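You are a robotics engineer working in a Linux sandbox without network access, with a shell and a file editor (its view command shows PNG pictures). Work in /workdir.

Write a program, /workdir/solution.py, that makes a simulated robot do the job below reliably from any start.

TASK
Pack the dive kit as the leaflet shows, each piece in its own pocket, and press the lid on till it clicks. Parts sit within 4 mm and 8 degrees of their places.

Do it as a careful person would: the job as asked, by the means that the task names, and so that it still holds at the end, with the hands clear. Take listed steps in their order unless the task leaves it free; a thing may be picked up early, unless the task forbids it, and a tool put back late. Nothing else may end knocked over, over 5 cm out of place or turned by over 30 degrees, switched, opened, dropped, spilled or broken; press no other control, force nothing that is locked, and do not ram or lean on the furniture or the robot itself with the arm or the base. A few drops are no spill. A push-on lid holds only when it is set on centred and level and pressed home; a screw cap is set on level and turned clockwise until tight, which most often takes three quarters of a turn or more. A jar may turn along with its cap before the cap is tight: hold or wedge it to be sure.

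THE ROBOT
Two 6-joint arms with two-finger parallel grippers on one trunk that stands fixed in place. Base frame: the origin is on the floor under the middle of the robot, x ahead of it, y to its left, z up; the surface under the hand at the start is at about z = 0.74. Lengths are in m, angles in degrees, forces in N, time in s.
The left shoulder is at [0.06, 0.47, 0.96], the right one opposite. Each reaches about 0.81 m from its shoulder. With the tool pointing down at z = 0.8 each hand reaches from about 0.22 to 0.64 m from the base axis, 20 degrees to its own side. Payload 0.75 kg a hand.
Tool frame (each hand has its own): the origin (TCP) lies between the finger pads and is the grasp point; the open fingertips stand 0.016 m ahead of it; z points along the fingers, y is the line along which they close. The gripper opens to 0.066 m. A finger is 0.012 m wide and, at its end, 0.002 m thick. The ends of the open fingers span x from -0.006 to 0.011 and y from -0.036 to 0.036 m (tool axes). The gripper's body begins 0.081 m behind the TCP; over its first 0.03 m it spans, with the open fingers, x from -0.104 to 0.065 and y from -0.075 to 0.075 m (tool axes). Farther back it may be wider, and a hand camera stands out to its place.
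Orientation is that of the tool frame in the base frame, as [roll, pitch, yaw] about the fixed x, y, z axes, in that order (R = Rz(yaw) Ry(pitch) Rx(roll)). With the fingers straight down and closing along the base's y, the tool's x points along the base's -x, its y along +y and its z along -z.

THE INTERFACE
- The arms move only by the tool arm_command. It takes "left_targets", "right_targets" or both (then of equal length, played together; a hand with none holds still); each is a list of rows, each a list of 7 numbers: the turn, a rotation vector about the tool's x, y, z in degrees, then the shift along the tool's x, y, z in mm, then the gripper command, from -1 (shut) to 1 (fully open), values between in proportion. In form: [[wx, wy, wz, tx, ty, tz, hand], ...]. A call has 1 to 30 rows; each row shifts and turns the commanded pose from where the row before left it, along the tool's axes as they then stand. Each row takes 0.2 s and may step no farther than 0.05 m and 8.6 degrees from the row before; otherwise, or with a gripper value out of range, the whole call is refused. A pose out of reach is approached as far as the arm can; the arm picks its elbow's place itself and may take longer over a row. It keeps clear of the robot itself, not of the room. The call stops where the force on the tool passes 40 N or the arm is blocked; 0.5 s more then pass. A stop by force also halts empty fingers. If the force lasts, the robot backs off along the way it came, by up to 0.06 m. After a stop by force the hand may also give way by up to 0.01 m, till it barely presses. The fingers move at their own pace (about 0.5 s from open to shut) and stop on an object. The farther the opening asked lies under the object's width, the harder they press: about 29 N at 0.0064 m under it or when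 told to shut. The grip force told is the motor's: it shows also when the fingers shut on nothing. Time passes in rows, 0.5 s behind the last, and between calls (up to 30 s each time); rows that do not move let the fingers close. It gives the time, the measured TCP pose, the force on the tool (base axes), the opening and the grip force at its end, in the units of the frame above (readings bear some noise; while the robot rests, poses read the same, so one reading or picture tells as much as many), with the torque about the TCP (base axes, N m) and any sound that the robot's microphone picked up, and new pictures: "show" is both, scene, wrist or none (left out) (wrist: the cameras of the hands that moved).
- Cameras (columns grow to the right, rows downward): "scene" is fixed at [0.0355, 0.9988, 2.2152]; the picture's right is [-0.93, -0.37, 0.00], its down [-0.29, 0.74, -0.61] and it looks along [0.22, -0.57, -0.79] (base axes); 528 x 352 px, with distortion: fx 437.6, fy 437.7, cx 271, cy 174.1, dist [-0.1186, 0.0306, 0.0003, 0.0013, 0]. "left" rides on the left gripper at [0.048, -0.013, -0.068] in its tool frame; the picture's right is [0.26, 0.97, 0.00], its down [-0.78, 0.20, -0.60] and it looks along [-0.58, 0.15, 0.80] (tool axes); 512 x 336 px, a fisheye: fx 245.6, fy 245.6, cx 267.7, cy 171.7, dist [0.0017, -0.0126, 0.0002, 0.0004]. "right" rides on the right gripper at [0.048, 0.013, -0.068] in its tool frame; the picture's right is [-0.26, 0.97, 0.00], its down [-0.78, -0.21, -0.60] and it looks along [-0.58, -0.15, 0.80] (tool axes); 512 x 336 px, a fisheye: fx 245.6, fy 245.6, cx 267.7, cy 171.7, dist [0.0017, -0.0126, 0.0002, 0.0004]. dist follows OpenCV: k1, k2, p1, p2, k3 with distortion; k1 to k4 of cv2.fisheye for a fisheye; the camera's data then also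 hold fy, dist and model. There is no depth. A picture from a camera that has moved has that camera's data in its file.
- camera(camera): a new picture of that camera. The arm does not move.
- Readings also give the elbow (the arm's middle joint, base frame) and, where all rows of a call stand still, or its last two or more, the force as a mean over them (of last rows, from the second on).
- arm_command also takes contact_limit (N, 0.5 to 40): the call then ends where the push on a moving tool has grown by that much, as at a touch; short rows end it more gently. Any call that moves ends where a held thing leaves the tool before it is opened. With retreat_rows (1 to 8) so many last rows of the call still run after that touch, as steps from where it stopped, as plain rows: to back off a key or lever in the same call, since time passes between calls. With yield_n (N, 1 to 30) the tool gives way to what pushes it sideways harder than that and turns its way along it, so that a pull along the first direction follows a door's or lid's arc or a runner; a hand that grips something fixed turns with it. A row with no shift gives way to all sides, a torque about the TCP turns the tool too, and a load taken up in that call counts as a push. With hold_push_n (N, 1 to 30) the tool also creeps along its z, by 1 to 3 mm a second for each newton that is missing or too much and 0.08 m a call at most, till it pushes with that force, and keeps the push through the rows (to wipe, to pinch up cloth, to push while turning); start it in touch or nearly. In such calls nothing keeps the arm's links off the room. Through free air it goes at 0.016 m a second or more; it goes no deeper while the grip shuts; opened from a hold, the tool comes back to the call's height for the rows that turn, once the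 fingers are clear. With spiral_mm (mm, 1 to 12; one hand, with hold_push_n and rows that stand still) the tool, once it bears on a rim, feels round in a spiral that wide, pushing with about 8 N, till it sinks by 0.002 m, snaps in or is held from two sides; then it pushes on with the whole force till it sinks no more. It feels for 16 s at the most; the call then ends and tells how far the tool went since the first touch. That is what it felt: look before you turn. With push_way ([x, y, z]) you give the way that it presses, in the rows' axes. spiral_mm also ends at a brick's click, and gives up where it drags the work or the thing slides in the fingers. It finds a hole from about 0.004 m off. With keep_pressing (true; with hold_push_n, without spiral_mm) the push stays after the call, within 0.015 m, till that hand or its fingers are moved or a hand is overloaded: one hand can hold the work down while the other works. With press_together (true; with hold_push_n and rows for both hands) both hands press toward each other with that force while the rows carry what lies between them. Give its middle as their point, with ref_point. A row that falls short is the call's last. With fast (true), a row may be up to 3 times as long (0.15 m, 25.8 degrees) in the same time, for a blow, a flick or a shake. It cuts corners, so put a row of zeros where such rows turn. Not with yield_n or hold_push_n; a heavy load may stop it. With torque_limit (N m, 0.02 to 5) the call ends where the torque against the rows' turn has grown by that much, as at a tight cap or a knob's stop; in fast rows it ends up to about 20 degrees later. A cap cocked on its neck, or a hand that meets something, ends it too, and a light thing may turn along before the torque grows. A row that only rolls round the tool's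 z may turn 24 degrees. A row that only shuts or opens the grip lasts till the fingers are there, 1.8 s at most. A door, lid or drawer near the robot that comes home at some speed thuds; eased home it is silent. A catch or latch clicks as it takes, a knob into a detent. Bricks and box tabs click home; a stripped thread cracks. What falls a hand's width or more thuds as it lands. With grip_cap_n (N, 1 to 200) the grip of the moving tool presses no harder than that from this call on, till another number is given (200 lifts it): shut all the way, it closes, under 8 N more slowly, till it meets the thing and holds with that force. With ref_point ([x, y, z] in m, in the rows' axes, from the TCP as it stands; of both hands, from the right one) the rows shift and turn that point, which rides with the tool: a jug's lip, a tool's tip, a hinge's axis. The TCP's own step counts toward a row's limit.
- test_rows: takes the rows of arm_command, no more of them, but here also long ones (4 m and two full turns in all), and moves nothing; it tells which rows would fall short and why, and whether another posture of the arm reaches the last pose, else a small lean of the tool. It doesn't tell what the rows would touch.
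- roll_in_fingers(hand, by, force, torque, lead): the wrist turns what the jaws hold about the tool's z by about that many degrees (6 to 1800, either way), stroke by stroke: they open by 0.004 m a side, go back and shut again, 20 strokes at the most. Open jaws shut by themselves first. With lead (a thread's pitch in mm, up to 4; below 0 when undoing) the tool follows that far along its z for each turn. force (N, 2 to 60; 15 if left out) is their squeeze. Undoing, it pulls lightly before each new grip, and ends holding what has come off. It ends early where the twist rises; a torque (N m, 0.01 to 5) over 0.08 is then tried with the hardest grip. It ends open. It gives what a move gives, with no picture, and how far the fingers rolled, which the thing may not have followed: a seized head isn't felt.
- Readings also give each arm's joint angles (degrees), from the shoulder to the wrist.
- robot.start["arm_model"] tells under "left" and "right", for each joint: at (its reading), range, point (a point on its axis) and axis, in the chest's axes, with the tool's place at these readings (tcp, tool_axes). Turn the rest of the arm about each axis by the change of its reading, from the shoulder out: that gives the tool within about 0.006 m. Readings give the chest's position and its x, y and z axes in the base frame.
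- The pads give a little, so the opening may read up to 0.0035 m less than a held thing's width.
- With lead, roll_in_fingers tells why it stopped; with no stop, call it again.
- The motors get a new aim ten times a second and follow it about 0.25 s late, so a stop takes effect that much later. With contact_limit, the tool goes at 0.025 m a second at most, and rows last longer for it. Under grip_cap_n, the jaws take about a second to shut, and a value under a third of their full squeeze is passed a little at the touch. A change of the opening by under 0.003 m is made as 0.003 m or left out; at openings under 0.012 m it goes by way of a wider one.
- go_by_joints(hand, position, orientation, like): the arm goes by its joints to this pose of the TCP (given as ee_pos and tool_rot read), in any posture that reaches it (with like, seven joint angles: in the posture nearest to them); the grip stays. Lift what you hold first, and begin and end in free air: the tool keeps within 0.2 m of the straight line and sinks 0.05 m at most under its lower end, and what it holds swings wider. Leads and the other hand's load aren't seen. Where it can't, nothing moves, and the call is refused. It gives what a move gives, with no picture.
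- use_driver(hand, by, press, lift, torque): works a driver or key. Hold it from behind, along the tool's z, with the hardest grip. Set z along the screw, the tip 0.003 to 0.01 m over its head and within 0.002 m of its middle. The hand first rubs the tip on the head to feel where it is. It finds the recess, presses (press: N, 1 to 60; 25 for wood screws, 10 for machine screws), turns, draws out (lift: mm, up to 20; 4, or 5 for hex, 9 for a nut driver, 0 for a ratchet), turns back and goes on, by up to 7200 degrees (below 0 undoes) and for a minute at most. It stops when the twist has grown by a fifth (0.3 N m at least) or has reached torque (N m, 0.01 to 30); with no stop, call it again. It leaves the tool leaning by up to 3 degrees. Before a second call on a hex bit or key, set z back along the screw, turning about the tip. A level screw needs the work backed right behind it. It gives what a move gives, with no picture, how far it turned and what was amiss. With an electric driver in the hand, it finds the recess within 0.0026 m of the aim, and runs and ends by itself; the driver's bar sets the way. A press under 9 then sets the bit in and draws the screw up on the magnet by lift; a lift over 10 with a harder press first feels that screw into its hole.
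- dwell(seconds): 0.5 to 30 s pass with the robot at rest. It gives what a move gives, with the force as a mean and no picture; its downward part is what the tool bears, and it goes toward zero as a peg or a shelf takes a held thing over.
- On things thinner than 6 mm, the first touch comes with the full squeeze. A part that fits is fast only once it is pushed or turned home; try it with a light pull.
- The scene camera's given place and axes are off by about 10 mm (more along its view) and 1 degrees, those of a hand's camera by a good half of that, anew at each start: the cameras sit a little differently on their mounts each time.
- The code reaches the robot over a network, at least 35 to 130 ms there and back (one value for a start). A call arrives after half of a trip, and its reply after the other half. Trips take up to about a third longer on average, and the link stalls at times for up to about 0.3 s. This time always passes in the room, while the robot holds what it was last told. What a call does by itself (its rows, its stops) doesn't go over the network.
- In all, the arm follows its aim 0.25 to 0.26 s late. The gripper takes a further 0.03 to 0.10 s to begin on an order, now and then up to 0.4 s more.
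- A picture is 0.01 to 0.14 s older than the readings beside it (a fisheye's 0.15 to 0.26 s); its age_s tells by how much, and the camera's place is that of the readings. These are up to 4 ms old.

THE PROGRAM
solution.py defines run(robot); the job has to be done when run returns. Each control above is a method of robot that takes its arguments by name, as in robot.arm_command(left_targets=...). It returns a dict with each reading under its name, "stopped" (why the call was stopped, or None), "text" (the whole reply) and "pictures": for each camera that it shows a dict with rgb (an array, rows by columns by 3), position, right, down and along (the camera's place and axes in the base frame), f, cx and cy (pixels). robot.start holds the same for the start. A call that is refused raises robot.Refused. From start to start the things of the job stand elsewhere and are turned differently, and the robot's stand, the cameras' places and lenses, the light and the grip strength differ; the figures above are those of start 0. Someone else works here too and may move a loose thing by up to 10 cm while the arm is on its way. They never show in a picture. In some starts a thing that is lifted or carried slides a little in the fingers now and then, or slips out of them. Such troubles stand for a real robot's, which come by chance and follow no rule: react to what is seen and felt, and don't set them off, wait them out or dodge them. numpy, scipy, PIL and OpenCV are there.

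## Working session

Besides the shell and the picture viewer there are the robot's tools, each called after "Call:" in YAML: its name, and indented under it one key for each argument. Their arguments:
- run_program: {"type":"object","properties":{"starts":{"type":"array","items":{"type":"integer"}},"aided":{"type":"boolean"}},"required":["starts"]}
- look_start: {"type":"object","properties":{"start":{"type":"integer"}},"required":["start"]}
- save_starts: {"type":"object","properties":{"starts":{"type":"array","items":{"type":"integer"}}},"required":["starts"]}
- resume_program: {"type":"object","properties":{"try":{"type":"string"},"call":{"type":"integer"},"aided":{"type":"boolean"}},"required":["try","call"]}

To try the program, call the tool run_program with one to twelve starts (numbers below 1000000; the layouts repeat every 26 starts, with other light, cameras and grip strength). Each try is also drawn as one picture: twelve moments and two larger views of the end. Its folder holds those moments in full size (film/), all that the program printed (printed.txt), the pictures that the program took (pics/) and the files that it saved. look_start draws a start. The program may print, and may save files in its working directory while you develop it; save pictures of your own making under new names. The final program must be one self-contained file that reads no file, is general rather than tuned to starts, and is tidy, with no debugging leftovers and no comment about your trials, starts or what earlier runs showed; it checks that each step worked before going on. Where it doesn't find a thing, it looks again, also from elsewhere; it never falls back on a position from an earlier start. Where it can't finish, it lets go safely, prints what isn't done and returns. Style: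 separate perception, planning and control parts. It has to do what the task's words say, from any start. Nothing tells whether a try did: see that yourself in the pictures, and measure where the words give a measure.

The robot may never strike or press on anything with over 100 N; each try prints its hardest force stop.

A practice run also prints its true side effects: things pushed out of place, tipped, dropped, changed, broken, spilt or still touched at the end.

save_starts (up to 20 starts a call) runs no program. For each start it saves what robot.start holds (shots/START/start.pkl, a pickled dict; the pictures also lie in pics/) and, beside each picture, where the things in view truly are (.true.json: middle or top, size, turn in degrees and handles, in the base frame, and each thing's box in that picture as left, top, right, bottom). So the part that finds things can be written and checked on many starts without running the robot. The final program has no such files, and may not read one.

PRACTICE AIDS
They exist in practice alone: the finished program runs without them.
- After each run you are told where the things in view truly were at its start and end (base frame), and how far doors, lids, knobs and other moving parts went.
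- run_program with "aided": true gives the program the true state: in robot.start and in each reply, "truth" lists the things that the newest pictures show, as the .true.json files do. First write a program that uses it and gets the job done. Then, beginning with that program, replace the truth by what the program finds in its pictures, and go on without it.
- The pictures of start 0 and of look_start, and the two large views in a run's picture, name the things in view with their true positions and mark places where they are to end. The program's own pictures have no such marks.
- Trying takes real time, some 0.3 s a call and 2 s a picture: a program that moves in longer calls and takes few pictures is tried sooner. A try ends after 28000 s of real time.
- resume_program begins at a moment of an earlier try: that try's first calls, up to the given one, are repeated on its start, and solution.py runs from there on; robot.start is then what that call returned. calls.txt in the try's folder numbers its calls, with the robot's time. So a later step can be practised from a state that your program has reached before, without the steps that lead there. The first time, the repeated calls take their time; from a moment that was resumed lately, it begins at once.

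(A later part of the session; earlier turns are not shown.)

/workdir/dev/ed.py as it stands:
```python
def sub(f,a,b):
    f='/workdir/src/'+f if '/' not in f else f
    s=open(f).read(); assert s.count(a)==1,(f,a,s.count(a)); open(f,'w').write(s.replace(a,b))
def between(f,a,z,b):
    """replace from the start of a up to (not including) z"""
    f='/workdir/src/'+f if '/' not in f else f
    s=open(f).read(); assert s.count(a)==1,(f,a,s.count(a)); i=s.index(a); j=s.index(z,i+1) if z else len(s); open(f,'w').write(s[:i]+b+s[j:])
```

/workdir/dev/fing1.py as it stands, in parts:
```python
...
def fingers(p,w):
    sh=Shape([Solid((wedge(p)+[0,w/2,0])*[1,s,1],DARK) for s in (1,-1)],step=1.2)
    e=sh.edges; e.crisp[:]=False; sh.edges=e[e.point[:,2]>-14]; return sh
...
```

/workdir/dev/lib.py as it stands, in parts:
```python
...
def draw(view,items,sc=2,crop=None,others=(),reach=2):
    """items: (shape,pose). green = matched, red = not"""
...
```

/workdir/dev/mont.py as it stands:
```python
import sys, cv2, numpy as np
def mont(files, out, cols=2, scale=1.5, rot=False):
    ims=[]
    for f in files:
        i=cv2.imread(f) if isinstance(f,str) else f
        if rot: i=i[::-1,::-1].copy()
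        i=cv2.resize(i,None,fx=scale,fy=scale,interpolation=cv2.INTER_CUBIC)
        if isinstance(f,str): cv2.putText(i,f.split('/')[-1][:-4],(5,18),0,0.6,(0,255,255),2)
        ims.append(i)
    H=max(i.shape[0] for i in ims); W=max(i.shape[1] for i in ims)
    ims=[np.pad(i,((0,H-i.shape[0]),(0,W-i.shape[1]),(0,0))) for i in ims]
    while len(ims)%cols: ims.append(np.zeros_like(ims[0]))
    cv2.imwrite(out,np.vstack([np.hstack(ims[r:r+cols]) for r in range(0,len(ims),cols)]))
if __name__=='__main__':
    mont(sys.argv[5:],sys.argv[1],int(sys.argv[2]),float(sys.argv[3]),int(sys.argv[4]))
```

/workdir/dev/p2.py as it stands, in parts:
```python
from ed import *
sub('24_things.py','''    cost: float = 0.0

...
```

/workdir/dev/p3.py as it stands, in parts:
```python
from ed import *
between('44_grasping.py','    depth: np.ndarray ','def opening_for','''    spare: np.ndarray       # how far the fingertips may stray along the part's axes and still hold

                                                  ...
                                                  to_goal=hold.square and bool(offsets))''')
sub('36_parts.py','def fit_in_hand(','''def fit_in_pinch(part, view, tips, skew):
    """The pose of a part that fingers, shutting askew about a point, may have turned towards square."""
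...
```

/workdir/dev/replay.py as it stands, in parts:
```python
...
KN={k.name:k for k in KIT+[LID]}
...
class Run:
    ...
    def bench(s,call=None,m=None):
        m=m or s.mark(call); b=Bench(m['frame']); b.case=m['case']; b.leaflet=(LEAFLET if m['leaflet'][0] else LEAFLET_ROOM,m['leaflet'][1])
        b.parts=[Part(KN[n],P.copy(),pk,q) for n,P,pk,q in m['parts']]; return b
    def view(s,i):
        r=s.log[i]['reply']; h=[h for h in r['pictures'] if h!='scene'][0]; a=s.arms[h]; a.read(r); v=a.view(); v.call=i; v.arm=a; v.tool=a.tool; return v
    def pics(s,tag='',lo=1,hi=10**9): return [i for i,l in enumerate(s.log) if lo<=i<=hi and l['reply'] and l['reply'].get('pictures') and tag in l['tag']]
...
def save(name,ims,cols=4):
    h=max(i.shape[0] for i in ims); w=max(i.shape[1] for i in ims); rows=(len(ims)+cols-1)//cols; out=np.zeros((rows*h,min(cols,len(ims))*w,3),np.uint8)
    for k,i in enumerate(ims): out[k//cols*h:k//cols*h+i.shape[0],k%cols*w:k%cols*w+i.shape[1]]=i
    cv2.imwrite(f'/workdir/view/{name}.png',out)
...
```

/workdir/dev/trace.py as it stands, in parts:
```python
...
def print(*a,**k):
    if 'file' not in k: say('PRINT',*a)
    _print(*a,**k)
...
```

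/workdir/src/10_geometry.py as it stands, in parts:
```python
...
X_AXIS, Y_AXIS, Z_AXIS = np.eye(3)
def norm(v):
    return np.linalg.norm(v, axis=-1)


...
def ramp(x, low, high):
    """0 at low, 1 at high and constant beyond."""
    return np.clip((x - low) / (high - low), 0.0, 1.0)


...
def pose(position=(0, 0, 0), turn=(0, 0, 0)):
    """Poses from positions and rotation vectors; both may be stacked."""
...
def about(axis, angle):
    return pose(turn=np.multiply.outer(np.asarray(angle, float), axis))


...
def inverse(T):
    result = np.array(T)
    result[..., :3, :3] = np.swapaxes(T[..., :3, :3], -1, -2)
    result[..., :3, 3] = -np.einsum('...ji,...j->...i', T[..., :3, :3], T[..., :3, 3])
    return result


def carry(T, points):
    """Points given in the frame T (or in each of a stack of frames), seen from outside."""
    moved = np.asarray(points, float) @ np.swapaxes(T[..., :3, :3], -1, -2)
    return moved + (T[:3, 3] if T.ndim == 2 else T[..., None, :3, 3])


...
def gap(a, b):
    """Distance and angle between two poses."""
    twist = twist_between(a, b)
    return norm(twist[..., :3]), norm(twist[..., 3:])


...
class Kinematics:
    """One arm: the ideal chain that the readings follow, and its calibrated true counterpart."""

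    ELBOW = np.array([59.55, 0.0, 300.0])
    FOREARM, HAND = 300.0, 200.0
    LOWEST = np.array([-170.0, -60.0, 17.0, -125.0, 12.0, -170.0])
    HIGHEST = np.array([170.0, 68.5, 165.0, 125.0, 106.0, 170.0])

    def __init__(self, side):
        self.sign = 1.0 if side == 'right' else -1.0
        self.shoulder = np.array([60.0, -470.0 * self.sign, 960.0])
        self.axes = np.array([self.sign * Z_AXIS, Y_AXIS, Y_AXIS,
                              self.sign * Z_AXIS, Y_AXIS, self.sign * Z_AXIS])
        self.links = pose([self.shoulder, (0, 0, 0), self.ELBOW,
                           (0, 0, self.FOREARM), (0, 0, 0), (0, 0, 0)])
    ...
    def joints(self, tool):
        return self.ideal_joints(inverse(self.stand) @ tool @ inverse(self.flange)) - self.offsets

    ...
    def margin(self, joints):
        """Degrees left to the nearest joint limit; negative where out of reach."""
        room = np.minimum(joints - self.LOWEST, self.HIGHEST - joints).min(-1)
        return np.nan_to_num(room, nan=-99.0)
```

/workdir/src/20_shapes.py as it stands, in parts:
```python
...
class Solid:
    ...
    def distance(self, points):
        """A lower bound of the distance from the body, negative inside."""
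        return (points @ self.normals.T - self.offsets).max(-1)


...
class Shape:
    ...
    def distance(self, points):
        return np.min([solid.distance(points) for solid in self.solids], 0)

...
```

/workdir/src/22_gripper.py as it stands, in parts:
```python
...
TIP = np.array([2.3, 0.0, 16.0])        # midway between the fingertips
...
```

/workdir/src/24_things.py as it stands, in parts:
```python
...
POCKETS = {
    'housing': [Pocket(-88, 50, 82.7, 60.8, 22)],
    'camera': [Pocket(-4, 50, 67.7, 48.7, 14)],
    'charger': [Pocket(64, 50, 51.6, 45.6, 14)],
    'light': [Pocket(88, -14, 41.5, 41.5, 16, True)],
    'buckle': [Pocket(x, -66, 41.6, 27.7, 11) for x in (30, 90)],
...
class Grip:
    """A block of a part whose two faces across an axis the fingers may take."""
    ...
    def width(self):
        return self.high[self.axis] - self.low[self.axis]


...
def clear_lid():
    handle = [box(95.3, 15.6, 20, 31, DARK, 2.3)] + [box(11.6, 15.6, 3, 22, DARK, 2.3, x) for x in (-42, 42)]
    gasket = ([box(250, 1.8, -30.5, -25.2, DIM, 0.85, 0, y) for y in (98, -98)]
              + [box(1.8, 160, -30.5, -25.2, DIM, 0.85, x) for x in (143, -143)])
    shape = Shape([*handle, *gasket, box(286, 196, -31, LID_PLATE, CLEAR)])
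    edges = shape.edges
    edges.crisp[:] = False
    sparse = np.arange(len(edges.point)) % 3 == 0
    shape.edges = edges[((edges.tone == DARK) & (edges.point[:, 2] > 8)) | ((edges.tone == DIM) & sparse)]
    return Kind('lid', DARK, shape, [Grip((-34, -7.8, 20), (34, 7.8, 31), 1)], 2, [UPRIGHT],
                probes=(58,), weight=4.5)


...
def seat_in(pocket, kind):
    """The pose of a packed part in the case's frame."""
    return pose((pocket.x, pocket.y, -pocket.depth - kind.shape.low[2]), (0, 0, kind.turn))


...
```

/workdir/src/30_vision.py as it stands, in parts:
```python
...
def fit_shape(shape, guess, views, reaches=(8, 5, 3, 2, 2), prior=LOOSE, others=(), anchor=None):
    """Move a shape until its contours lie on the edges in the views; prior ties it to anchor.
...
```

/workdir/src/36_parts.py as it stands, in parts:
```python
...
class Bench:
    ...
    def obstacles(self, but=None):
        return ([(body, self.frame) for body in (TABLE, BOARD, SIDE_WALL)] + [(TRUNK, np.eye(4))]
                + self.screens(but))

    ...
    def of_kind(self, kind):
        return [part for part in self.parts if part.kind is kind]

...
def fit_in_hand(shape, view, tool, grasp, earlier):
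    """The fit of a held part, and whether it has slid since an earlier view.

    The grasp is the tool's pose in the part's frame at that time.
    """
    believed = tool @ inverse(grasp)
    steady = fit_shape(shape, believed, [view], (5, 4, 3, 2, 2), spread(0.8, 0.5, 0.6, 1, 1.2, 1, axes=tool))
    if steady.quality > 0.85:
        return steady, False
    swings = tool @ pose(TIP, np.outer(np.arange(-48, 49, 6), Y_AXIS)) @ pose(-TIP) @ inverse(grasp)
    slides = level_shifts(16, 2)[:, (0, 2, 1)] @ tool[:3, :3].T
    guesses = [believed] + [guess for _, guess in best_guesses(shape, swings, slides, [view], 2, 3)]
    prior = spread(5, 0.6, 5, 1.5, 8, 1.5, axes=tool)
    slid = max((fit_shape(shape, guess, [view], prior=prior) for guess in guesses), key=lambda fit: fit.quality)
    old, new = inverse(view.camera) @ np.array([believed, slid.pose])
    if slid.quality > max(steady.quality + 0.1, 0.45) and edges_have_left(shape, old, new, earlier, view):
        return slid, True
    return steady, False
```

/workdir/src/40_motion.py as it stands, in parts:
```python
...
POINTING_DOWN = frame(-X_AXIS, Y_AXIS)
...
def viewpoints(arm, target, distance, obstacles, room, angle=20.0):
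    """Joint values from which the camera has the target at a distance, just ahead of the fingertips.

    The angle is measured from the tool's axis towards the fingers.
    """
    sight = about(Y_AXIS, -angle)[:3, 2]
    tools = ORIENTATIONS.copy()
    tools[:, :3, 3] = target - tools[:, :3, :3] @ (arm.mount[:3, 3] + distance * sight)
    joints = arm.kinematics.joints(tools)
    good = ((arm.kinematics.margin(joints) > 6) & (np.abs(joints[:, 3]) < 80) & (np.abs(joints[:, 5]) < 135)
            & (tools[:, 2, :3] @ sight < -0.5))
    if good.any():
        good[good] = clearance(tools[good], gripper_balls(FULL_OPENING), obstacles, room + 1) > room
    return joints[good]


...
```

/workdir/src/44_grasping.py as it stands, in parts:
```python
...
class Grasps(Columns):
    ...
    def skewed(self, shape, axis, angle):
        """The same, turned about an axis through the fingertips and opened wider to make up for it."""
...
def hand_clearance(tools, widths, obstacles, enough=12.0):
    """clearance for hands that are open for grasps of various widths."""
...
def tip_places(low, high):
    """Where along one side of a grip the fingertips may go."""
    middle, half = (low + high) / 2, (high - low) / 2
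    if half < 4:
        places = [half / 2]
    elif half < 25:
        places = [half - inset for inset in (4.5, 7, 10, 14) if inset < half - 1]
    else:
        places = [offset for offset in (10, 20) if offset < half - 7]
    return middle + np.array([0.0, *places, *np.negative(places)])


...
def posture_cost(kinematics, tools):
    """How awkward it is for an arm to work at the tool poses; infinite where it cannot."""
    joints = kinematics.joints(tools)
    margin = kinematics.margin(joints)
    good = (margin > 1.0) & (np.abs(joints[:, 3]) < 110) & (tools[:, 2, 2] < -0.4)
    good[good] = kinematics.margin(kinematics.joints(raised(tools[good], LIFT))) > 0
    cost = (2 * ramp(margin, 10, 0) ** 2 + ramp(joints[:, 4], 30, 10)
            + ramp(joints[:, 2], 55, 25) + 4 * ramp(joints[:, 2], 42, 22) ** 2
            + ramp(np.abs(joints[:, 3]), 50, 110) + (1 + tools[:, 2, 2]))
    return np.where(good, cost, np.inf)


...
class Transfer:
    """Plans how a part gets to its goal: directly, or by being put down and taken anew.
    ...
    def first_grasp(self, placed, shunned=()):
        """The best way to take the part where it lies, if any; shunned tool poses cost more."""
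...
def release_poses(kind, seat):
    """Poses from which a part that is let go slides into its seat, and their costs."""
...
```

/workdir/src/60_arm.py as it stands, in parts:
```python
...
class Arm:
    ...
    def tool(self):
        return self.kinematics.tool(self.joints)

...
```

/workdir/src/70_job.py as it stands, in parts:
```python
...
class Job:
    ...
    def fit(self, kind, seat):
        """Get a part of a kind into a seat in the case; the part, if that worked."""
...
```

View /workdir/runs/022_start16/film.png

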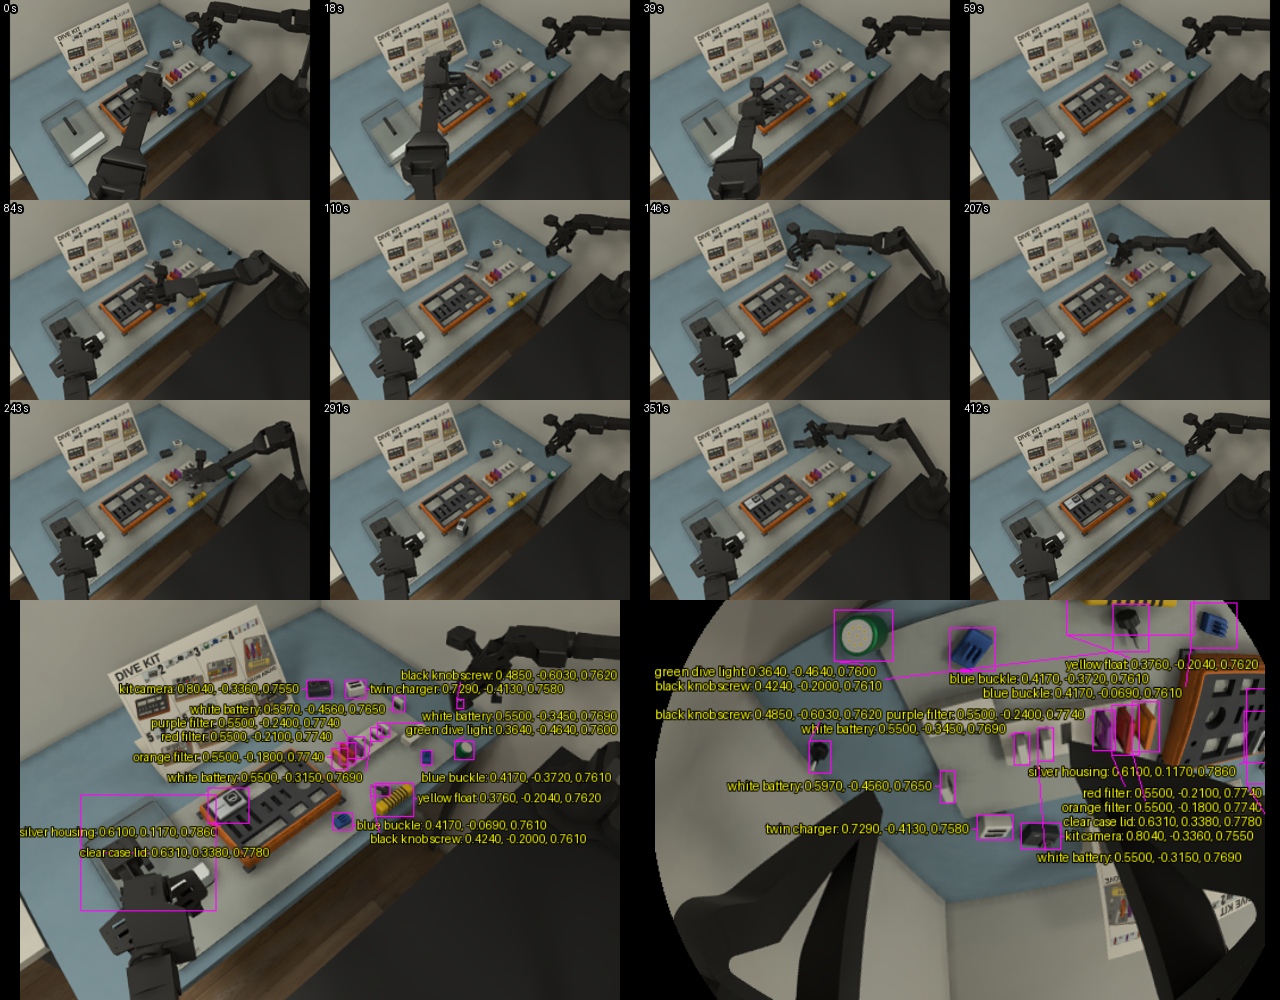

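```bash
cd /workdir; grep -H "FORGET\|SLID" runs/021*/trace.txt runs/022*/trace.txt | cut -c1-170; cd dev; cat > v4.py <<'EOF'
from replay import *
R=Run('022_start16'); print([(j['range']) for j in R.log[0]['reply']['arm_model']['right']['joints']] if 'joints' in R.log[0]['reply']['arm_model']['right'] else R.log[0]['reply']['arm_model']['right'])
arm=R.arms['right']; K=arm.kinematics; print(K.offsets)
for z in (750,765):
  for t in (40,45,50,55,60,65,70,75):
    r=np.arange(600,800,1.0); T=pose(np.c_[60+r,-470+0*r,z+0*r])@about(Y_AXIS,-t)@POINTING_DOWN@pose(-TIP); q=K.joints(T)
    a=K.margin(q)>1; b=(q[:,1]<70)&(q[:,2]>20)
    print(z,t,r[a].max() if a.any() else None, r[b].max() if b.any() else None, q[b][-1].round() if b.any() else '')
EOF
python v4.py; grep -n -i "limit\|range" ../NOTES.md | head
```

```text
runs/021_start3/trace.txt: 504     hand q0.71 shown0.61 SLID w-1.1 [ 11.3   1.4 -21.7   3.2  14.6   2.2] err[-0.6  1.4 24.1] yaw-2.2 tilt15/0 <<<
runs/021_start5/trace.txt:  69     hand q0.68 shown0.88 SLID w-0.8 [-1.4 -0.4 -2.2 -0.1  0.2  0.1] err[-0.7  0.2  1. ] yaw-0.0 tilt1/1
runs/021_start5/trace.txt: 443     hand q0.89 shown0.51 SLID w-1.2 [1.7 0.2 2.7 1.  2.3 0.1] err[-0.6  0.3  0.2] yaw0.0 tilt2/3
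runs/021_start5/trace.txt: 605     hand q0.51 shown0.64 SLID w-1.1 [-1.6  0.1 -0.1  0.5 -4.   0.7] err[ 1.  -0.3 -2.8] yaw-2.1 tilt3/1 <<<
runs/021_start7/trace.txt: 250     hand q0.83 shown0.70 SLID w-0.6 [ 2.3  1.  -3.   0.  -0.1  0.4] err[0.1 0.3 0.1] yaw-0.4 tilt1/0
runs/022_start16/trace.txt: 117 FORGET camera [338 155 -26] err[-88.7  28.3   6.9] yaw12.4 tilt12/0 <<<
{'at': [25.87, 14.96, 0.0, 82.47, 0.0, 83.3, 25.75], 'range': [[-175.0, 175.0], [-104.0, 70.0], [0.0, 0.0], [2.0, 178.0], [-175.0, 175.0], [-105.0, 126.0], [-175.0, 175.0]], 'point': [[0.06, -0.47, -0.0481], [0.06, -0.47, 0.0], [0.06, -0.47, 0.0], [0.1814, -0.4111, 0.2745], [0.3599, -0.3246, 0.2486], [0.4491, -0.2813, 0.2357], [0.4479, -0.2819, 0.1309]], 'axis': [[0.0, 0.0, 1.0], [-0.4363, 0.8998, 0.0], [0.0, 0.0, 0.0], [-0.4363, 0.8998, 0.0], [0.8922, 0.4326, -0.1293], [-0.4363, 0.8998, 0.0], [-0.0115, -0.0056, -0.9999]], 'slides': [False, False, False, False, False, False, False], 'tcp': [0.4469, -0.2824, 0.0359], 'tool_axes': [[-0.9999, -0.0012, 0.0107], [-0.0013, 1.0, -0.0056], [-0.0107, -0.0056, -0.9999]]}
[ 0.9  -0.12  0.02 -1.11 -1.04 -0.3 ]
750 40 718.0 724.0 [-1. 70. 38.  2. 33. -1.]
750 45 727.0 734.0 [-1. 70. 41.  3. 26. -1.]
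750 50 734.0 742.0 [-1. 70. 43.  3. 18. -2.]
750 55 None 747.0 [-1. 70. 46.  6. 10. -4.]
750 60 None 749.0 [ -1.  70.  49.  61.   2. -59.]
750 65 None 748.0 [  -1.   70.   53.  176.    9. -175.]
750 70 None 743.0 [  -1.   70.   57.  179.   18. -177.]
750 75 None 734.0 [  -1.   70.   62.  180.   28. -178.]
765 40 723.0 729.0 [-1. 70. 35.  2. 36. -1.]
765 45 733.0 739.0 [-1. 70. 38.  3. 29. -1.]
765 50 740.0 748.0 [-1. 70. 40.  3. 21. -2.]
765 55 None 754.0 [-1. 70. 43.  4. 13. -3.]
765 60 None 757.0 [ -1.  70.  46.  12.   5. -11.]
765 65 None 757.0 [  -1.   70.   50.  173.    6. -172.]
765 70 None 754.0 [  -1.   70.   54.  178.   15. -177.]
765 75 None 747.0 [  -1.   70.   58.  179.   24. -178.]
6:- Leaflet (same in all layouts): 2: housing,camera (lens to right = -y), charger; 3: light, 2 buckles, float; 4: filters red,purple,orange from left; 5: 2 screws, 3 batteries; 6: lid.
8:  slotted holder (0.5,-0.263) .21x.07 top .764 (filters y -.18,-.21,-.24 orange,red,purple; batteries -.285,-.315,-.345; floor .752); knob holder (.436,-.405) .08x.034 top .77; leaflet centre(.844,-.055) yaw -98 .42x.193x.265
```

```bash
cd /workdir; grep -B14 -A16 " 504 .*SLID" runs/021_start3/trace.txt | cut -c1-170; echo;  grep -B8 -A12 " 605 .*SLID" runs/021_start5/trace.txt | cut -c1-170; cat dev/lib.py | head -40
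```

```text
 461   seen True 0.80 1s [346 107 -23] err[ 0.1 -0.2  0.3] yaw0.2 tilt0/0
 461   pick right w11 tilt40 margin5 tip [ 1.5 -0.   6.5] 
 463   confirm True err[ 0.6 -0.7  0.7] yaw0.4 tilt1/0
 471     hand q0.49 shown0.62  w-1.1 [-0.8 -0.2 -0.1  0.5  0.1  0.3] err[ 0.8 -1.2  0.7] yaw-0.2 tilt1/1
 471   to [  6 -14   1] tilt0/40
 473     hand q0.20 shown0.65  w-1.1 [-0.   0.2  0.1  0.2  0.1  0.1] err[-0.5  0.6 -2.3] yaw0.8 tilt0/1
 487     lower left -1.2 [ 0.2 -0.1  1.2 -0.  -0.3 -0.2]
 487     insert True (0, 0, 0)
 490   seat battery 1 q0.72 shown0.76 off [-0.2  0.1  0.9] err[-0.2  0.1  0.9] yaw0.0 tilt1/0
 490   done cpu 11s clock 1042 real 848
 490 == battery
 492   seen True 0.80 1s [377 -11 -19] err[ 0.4 -0.2  0.2] yaw0.2 tilt0/0
 492   pick right w11 tilt25 margin13 tip [-5.5  0.   6.5] 
 494   confirm True err[ 0.4 -0.1  0.2] yaw-1.1 tilt0/0
 504     hand q0.71 shown0.61 SLID w-1.1 [ 11.3   1.4 -21.7   3.2  14.6   2.2] err[-0.6  1.4 24.1] yaw-2.2 tilt15/0 <<<
 504 PUT BACK
 514     lower left 0.0 [-0.4 -0.2 -0.  -0.3 -0.   0.2]
 519   seen True 0.93 2s [377  -9 -19] err[ 0.6 -0.8  0.3] yaw-0.2 tilt0/0
 519   pick right w11 tilt25 margin13 tip [5.5 0.  6.5] 
 521   confirm True err[ 0.4 -0.1  0.5] yaw-0.2 tilt0/0
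 528     hand q0.39 shown0.60  w-1.1 [ 0.3  0.3  0.1  0.2 -0.3  0.5] err[-0.3  0.1  0.2] yaw0.4 tilt1/0
 528   to [ 34 -14   1] tilt0/26
 531     hand q0.71 shown0.70  w-1.1 [ 1.1 -0.3 -0.   0.3 -0.4  0.1] err[ 0.5  0.1 -0.2] yaw-0.1 tilt1/0
 544     lower left -2.8 [-0.5  0.2  2.8 -0.2  0.4 -0. ]
 544     insert True (0, 0, 0)
 547   seat battery 1 q0.91 shown1.00 off [ 0.2 -0.4  1. ] err[ 0.2 -0.4  1. ] yaw-0.3 tilt1/0
 547   done cpu 64s clock 1173 real 1001
 547 == screw
 549   seen True 0.78 1s [197 -88 -27] err[-0.4 -0.3 -0.1] yaw0.0 tilt90/90
 549   pick right w25 tilt29 margin23 tip [ 0.   0.  16.1] 
 551   confirm True err[ 0.1 -0.3 -0.3] yaw0.0 tilt90/90

 592   doubt -> True 0s err[0.9 0.4 6. ] yaw-0.9 tilt0/0 <<<
 592   done cpu 8s clock 1239 real 1009
 592 == battery
 594   seen True 0.94 0s [552 -30 -31] err[ 0.3 -0.4  0.3] yaw-0.5 tilt0/0
 594   pick right w11 tilt45 margin21 tip [0.  0.  6.5] 
 596   confirm True err[ 0.2 -0.7  0.2] yaw-0.3 tilt1/0
 603     hand q0.77 shown0.68  w-1.1 [-0.7 -0.1 -0.2 -0.8  1.  -0.4] err[-0.  -1.6  0.3] yaw-0.7 tilt0/0
 603   to [ 34 -14   4] tilt0/45
 605     hand q0.51 shown0.64 SLID w-1.1 [-1.6  0.1 -0.1  0.5 -4.   0.7] err[ 1.  -0.3 -2.8] yaw-2.1 tilt3/1 <<<
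 605   to [ 34 -14   4] tilt0/41
 607     hand q0.55 shown0.65  w-1.1 [ 0.6 -0.5  0.2 -0.1  0.5 -0.3] err[ 1.2 -0.9 -0.5] yaw-1.8 tilt1/5
 620     lower left -3.3 [-0.9  0.7  3.3 -0.2  0.2  0. ]
 620     insert True (0, 0, 0)
 623   seat battery 1 q0.65 shown0.73 off [-0.3 -0.2  0.3] err[-0.3 -0.2  0.3] yaw-0.8 tilt1/0
 627   seat battery 3 q0.96 shown0.73 off [-0.1 -0.3  0.3] err[-0.1 -0.3  0.3] yaw-0.6 tilt1/0
 627   doubt -> True 0s err[1.  0.3 5.9] yaw-2.1 tilt0/0 <<<
 627   done cpu 8s clock 1308 real 1068
 627 == screw
 629   seen True 0.79 1s [385 135 -34] err[ 0.2 -0.6  0.8] yaw0.0 tilt91/91
 629   pick right w25 tilt29 margin10 tip [ 0.  0. 18.] 
 631   confirm True err[ 0.7 -0.6  0.6] yaw0.0 tilt91/91
"""dev helper: exec all src modules into this namespace"""
import glob, pickle, sys, os, time
for _f in sorted(glob.glob('/workdir/src/*.py')):
    exec(compile(open(_f).read(), _f, 'exec'), globals())
np.set_printoptions(suppress=True, precision=2, linewidth=170)
sys.path.insert(0,'/workdir/dev')
from mont import mont
def read_pose(r,h):
    T=pose(np.array(r[h+'_ee_pos'])*1000); T[:3,:3]=Rotation.from_euler('xyz',r[h+'_tool_rot'],degrees=True).as_matrix(); return T
def pic_pose(p):
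    T=pose(np.array(p['position'])*1000); T[:3,:3]=Rotation.from_matrix(np.array([p['right'],p['down'],p['along']]).T).as_matrix(); return T
NOM={'right':pose((47.8,12.7,-68.3)),'left':pose((47.8,-12.7,-68.3))}
NOM['right'][:3,:3]=Rotation.from_matrix([[-.2563,-.7758,-.5766],[.9666,-.2057,-.1528],[0,-.5965,.8026]]).as_matrix()
NOM['left'][:3,:3]=Rotation.from_matrix([[.2559,-.7757,-.5769],[.9667,.2055,.1525],[0,-.5967,.8024]]).as_matrix()
def bgr(view): return np.clip(view.colour[...,::-1]*165,0,255).astype(np.uint8).copy()
def visible_contour(view, shape, placed, others=()):
    contour = shape.contour(carry(inverse(placed), view.camera[:3, 3]),placed[2,:3]); points = carry(placed, contour.point)
    return contour[view.usable(view.pixels(points)) & ~hidden(view, points, others)]
def draw(view,items,sc=2,crop=None,others=(),reach=2):
    """items: (shape,pose). green = matched, red = not"""
    im=bgr(view); im[~view.clear]=im[~view.clear]*0.7+[30,0,30]
    im=cv2.resize(im,None,fx=sc,fy=sc,interpolation=cv2.INTER_CUBIC); U=[]
    for sh,P in items:
        c=visible_contour(view,sh,P,others); m=match_edges(view,sh,P,reach,others); r=m.residuals(view,P)[0]
        good={tuple(p.round(3)) for p,e,w in zip(m.point,r,m.weight) if abs(e)<1 and w>0.15}
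        for p,u,ce in zip(c.point,view.pixels(carry(P,c.point)),c.certain):
            U.append(u); cv2.circle(im,tuple((((u+0.5)*sc-0.5)*8).round().astype(int)),6,((0,255,0) if ce else (255,255,0)) if tuple(p.round(3)) in good else ((0,0,255) if ce else (255,0,255)),-1,cv2.LINE_AA,3)
    if crop:
        cc=(np.min(U,0)+np.max(U,0))/2 if U else np.array([256,168]); im=cv2.getRectSubPix(im,(int(crop*sc),int(crop*sc)),tuple((cc*sc).round().astype(float)))
    return im
def shape_residual(view,shape,P,rays,others=()):
    """signed px distance of measured rays (camera frame; with tangent sign) from the nearest model contour"""
    c=shape.contour(carry(inverse(P),view.camera[:3,3])); S=inverse(view.camera)@P
    d=unit(carry(S,c.point)); o=c.outward@S[:3,:3].T
    k=(rays[0]@d.T-2e-4*(1-np.abs(rays[1]@o.T))).argmax(1)
    return dot(rays[0]-d[k],o[k])*view.lens.focal[0]
def measured_rays(view,shape,P,reach,others=(),minw=0.15):
    m=match_edges(view,shape,P,reach,others); d=unit(carry(inverse(view.camera)@P,m.point)); k=m.weight>minw
    return (unit(d-m.plane*dot(d,m.plane)[:,None])[k],m.plane[k],m.weight[k])
```

```bash
cd /workdir/dev; cat > v5.py <<'EOF'
from replay import *
R=Run('021_start3'); k=KN['battery']; ims=[]
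for c in (471,473,504,528):
    m=[m for m in R.marks if m['label']=='hand' and m['call']==c][0]; i=R.pics(hi=c)[-1]; j=R.pics(hi=i-1)[-1]; v=R.view(i); P=m['parts'][m['hold'][0]][1]
    for w,it in ((R.view(j),[]),(v,[]),(v,[(k.shape,P)])):
        im=draw(w,it,3); ims.append(im[330:730,560:1000] )
save('a',ims,3)
EOF
python v5.py
```

```text
(no output)
```

View /workdir/view/a.png

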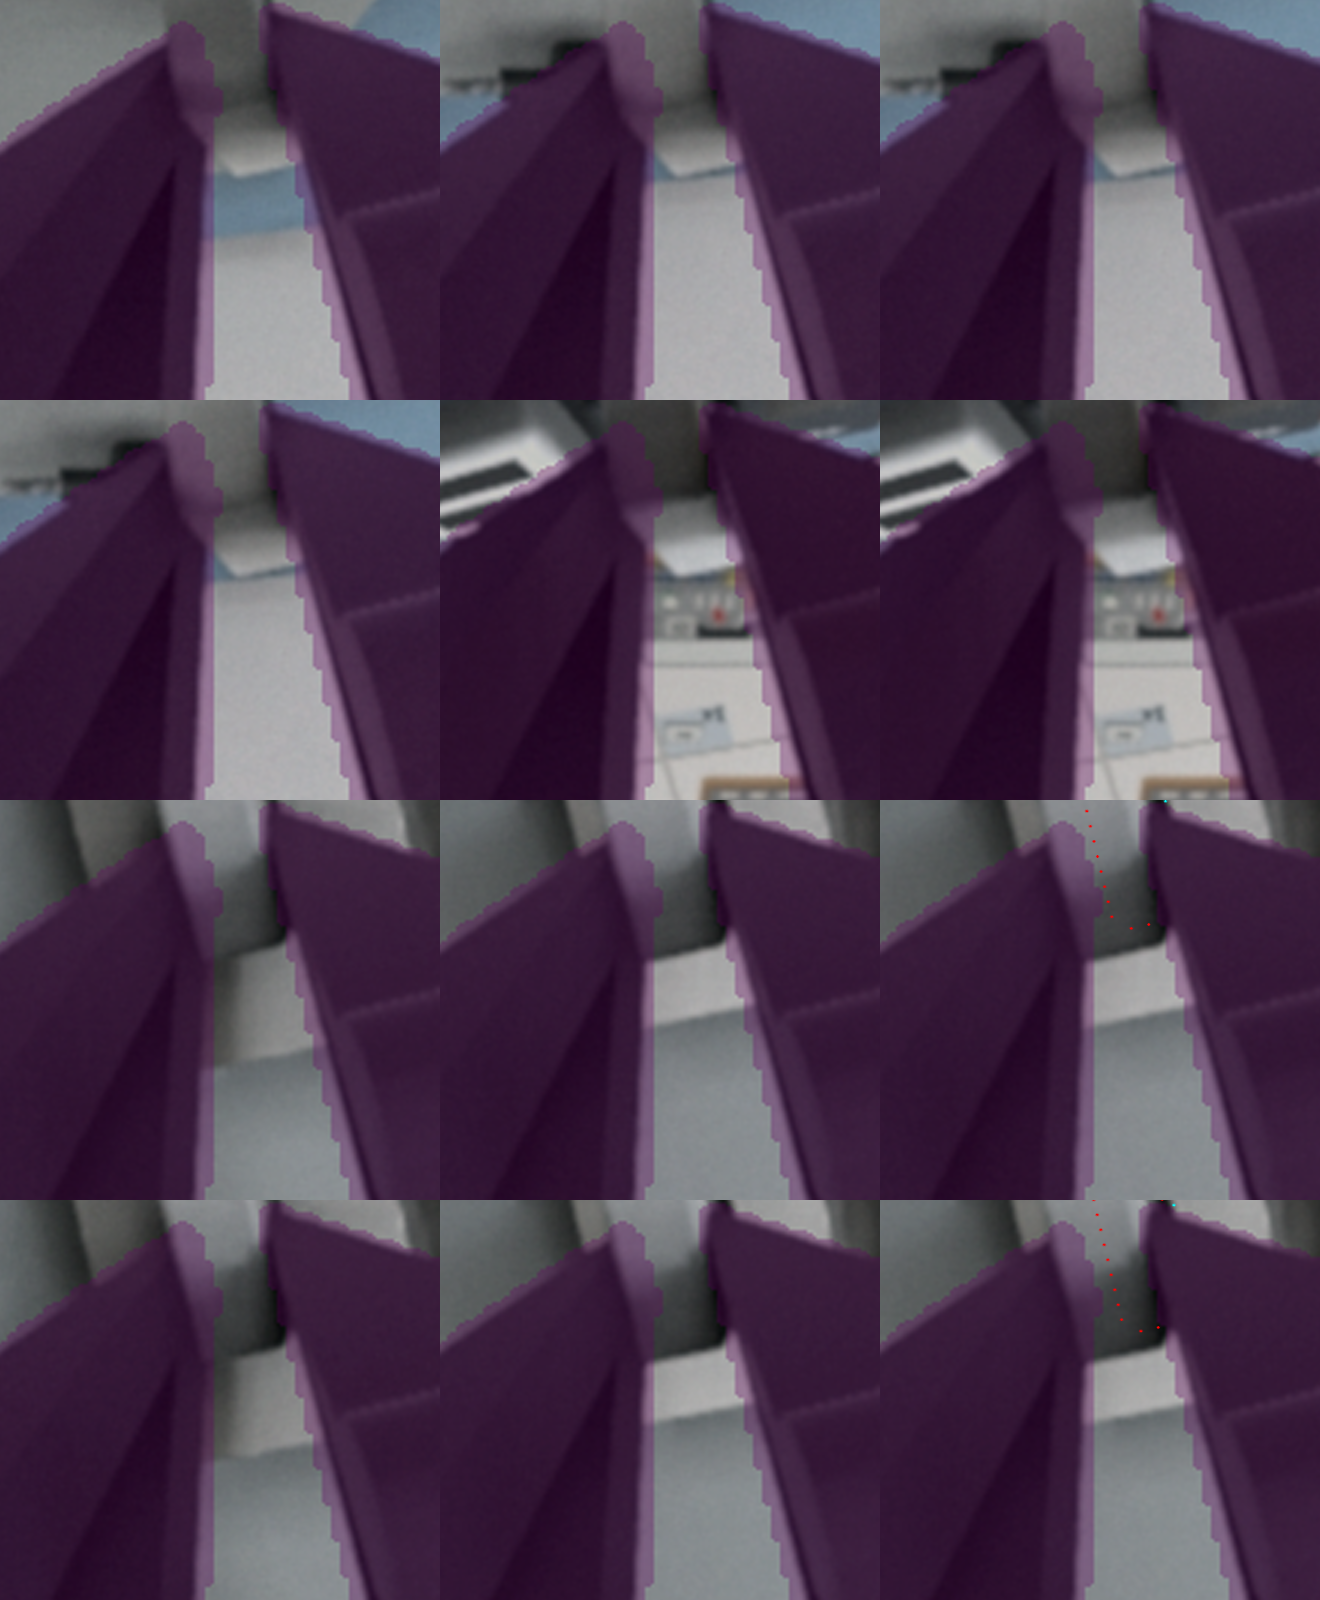

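```bash
cd /workdir/dev; cat > v5.py <<'EOF'
from replay import *
R=Run('021_start3'); k=KN['battery']; ims=[]
for c in (473,504,528):
    m=[m for m in R.marks if m['label']=='hand' and m['call']==c][0]; i=R.pics(hi=c)[-1]; j=R.pics(hi=i-1)[-1]; v=R.view(i); P=m['parts'][m['hold'][0]][1]; B=v.tool@inverse(m['hold'][1])
    for w,it in ((R.view(j),[]),(v,[(k.shape,B)]),(v,[(k.shape,P)])):
        im=draw(w,it,3); ims.append(im[130:530,560:960] )
save('a',ims,3)
EOF
python v5.py
```

```text
(no output)
```

View /workdir/view/a.png

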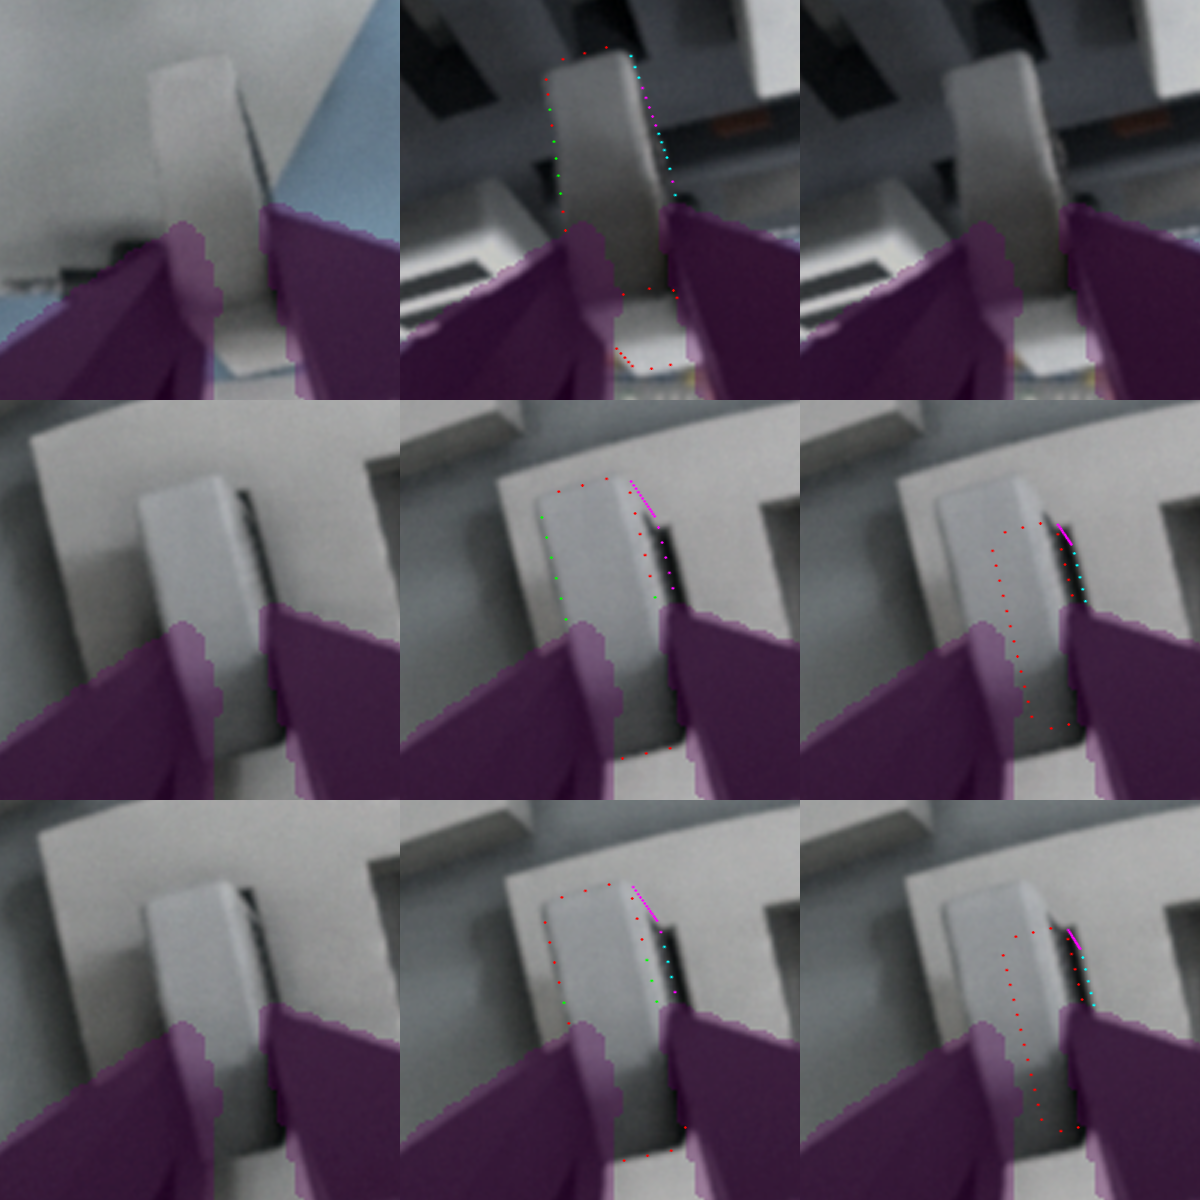

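```bash
cd /workdir/dev; cat > p4.py <<'EOF'
from ed import *
between('36_parts.py','    slid = max((fit_shape(shape, guess, [view], prior=prior)','    old, new = inverse(view.camera)','''
    def merit(fit):
        """A fit's quality, less for a long slide, above all an upward one, and nil off the fingers."""
        pinched = carry(inverse(fit.pose) @ tool, TIP - 3 * Z_AXIS)
        slide = carry(tool, TIP - 3 * Z_AXIS) - carry(believed, pinched)
        unlikely = 0.004 * norm(slide) + 0.015 * max(slide[2] - 4, 0) + 0.002 * gap(believed, fit.pose)[1]
        return (fit.quality - unlikely) * (shape.distance(pinched) < 2)

    slid = max((fit_shape(shape, guess, [view], prior=prior) for guess in guesses), key=merit)
''')
sub('36_parts.py','if slid.quality > max(steady.quality + 0.1, 0.45)','if merit(slid) > max(steady.quality + 0.08, 0.42)')
sub('10_geometry.py','[-170.0, -60.0, 17.0, -125.0, 12.0, -170.0]','[-170.0, -60.0, 17.0, -125.0, 7.0, -170.0]')
sub('10_geometry.py','[170.0, 68.5, 165.0','[170.0, 70.4, 165.0')
sub('44_grasping.py','2 * ramp(margin, 10, 0) ** 2 + ramp(joints[:, 4], 30, 10)','2 * ramp(margin, 12, 2) ** 2 + 4 * ramp(margin, 3.5, 1) + 2 * ramp(joints[:, 4], 30, 8) ** 2')
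sub('44_grasping.py','for offset in (10, 20) if offset < half - 7]','for offset in (10, 17, 24) if offset <= half - 7]')
sub('24_things.py','Grip((-34, -7.8, 20), (34, 7.8, 31), 1)','Grip((-28, -7.8, 20), (28, 7.8, 31), 1)')
sub('40_motion.py','arm.kinematics.margin(joints) > 6)','arm.kinematics.margin(joints) > 7)')
EOF
python p4.py; cat > v6.py <<'EOF'
from replay import *
R=Run('022_start16'); b=R.bench(123); part=b.of_kind(KN['camera'])[0]; arms=list(R.arms.values())
t=time.time(); tr=Transfer(part,*release_poses(part.kind,b.case@seat_in(POCKETS['camera'][0],part.kind)),arms,b); pk=tr.first_grasp(part.pose); print(time.time()-t)
if pk: print(pk.skew,pk.width,carry(pk.tool,TIP),pk.arm.kinematics.joints(part.pose@pk.tool))
else:
    G=tr.grasps; arm=arms[1]
    for skew in (0,15,-15,22,-22,30,-30,38,-38):
        L=G.skewed(part.kind.shape,part.pose[2,:3],skew); T=part.pose@L.tool; c=posture_cost(arm.kinematics,T); ok=np.isfinite(c+L.cost)
        print(skew,np.isfinite(c).sum(),ok.sum(),(hand_clearance(T[ok],L.width[ok],b.obstacles(part))>1).sum() if ok.any() else 0)
EOF
python v6.py; cat u11.py
```

```text
21.747241258621216
0 0 0 0
15 0 0 0
-15 0 0 0
22 0 0 0
-22 0 0 0
30 0 0 0
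-30 0 0 0
38 0 0 0
-38 12 0 0
from replay import *
R=Run('017'); C=hand_cases(R); D={c[0]:c for c in C}
G={}
prev=None
for c,k,v,tool,g,t in C:
    key=(k.name,R.pics('pick',hi=c)[-1]); G.setdefault(key,[]).append((c,k,v,tool,g,t))
import inspect,lib
src=inspect.getsource(edges_have_left).replace('    return (telling &','    LAST.append((int((telling&~stayed).sum()),int((telling&stayed).sum())))\n    return (telling &')
lib.LAST=LAST=[]
exec(src,lib.__dict__)
n=0
for key,L in G.items():
    # the grasp as taken: the first one of the hold
    for (c,k,v,tool,g,t),(c2,_,v2,_,_,_) in itertools.permutations(L[:4],2):
        LAST.clear(); f,s=fit_in_hand(k.shape,v,tool,GR(c) if 0 else L[0][4],v2); n+=1
        if LAST: print(c,'ref',c2,k.name,'q%.2f'%f.quality,'SLID' if s else 'vetoed',LAST)
print(n)
for a,b in ((549,638),(638,549),(268,298),(298,268),(271,301),(735,822),(1283,687)):
    if a in D and b in D:
        c,k,v,tool,g,t=D[a]; LAST.clear(); f,s=fit_in_hand(k.shape,v,tool,D[b][4],D[b][2]); print(a,b,k.name,s,LAST,'q%.2f'%f.quality,np.array(gap(g,D[b][4])),np.array(gap(f.pose,tool@inverse(g))))
```

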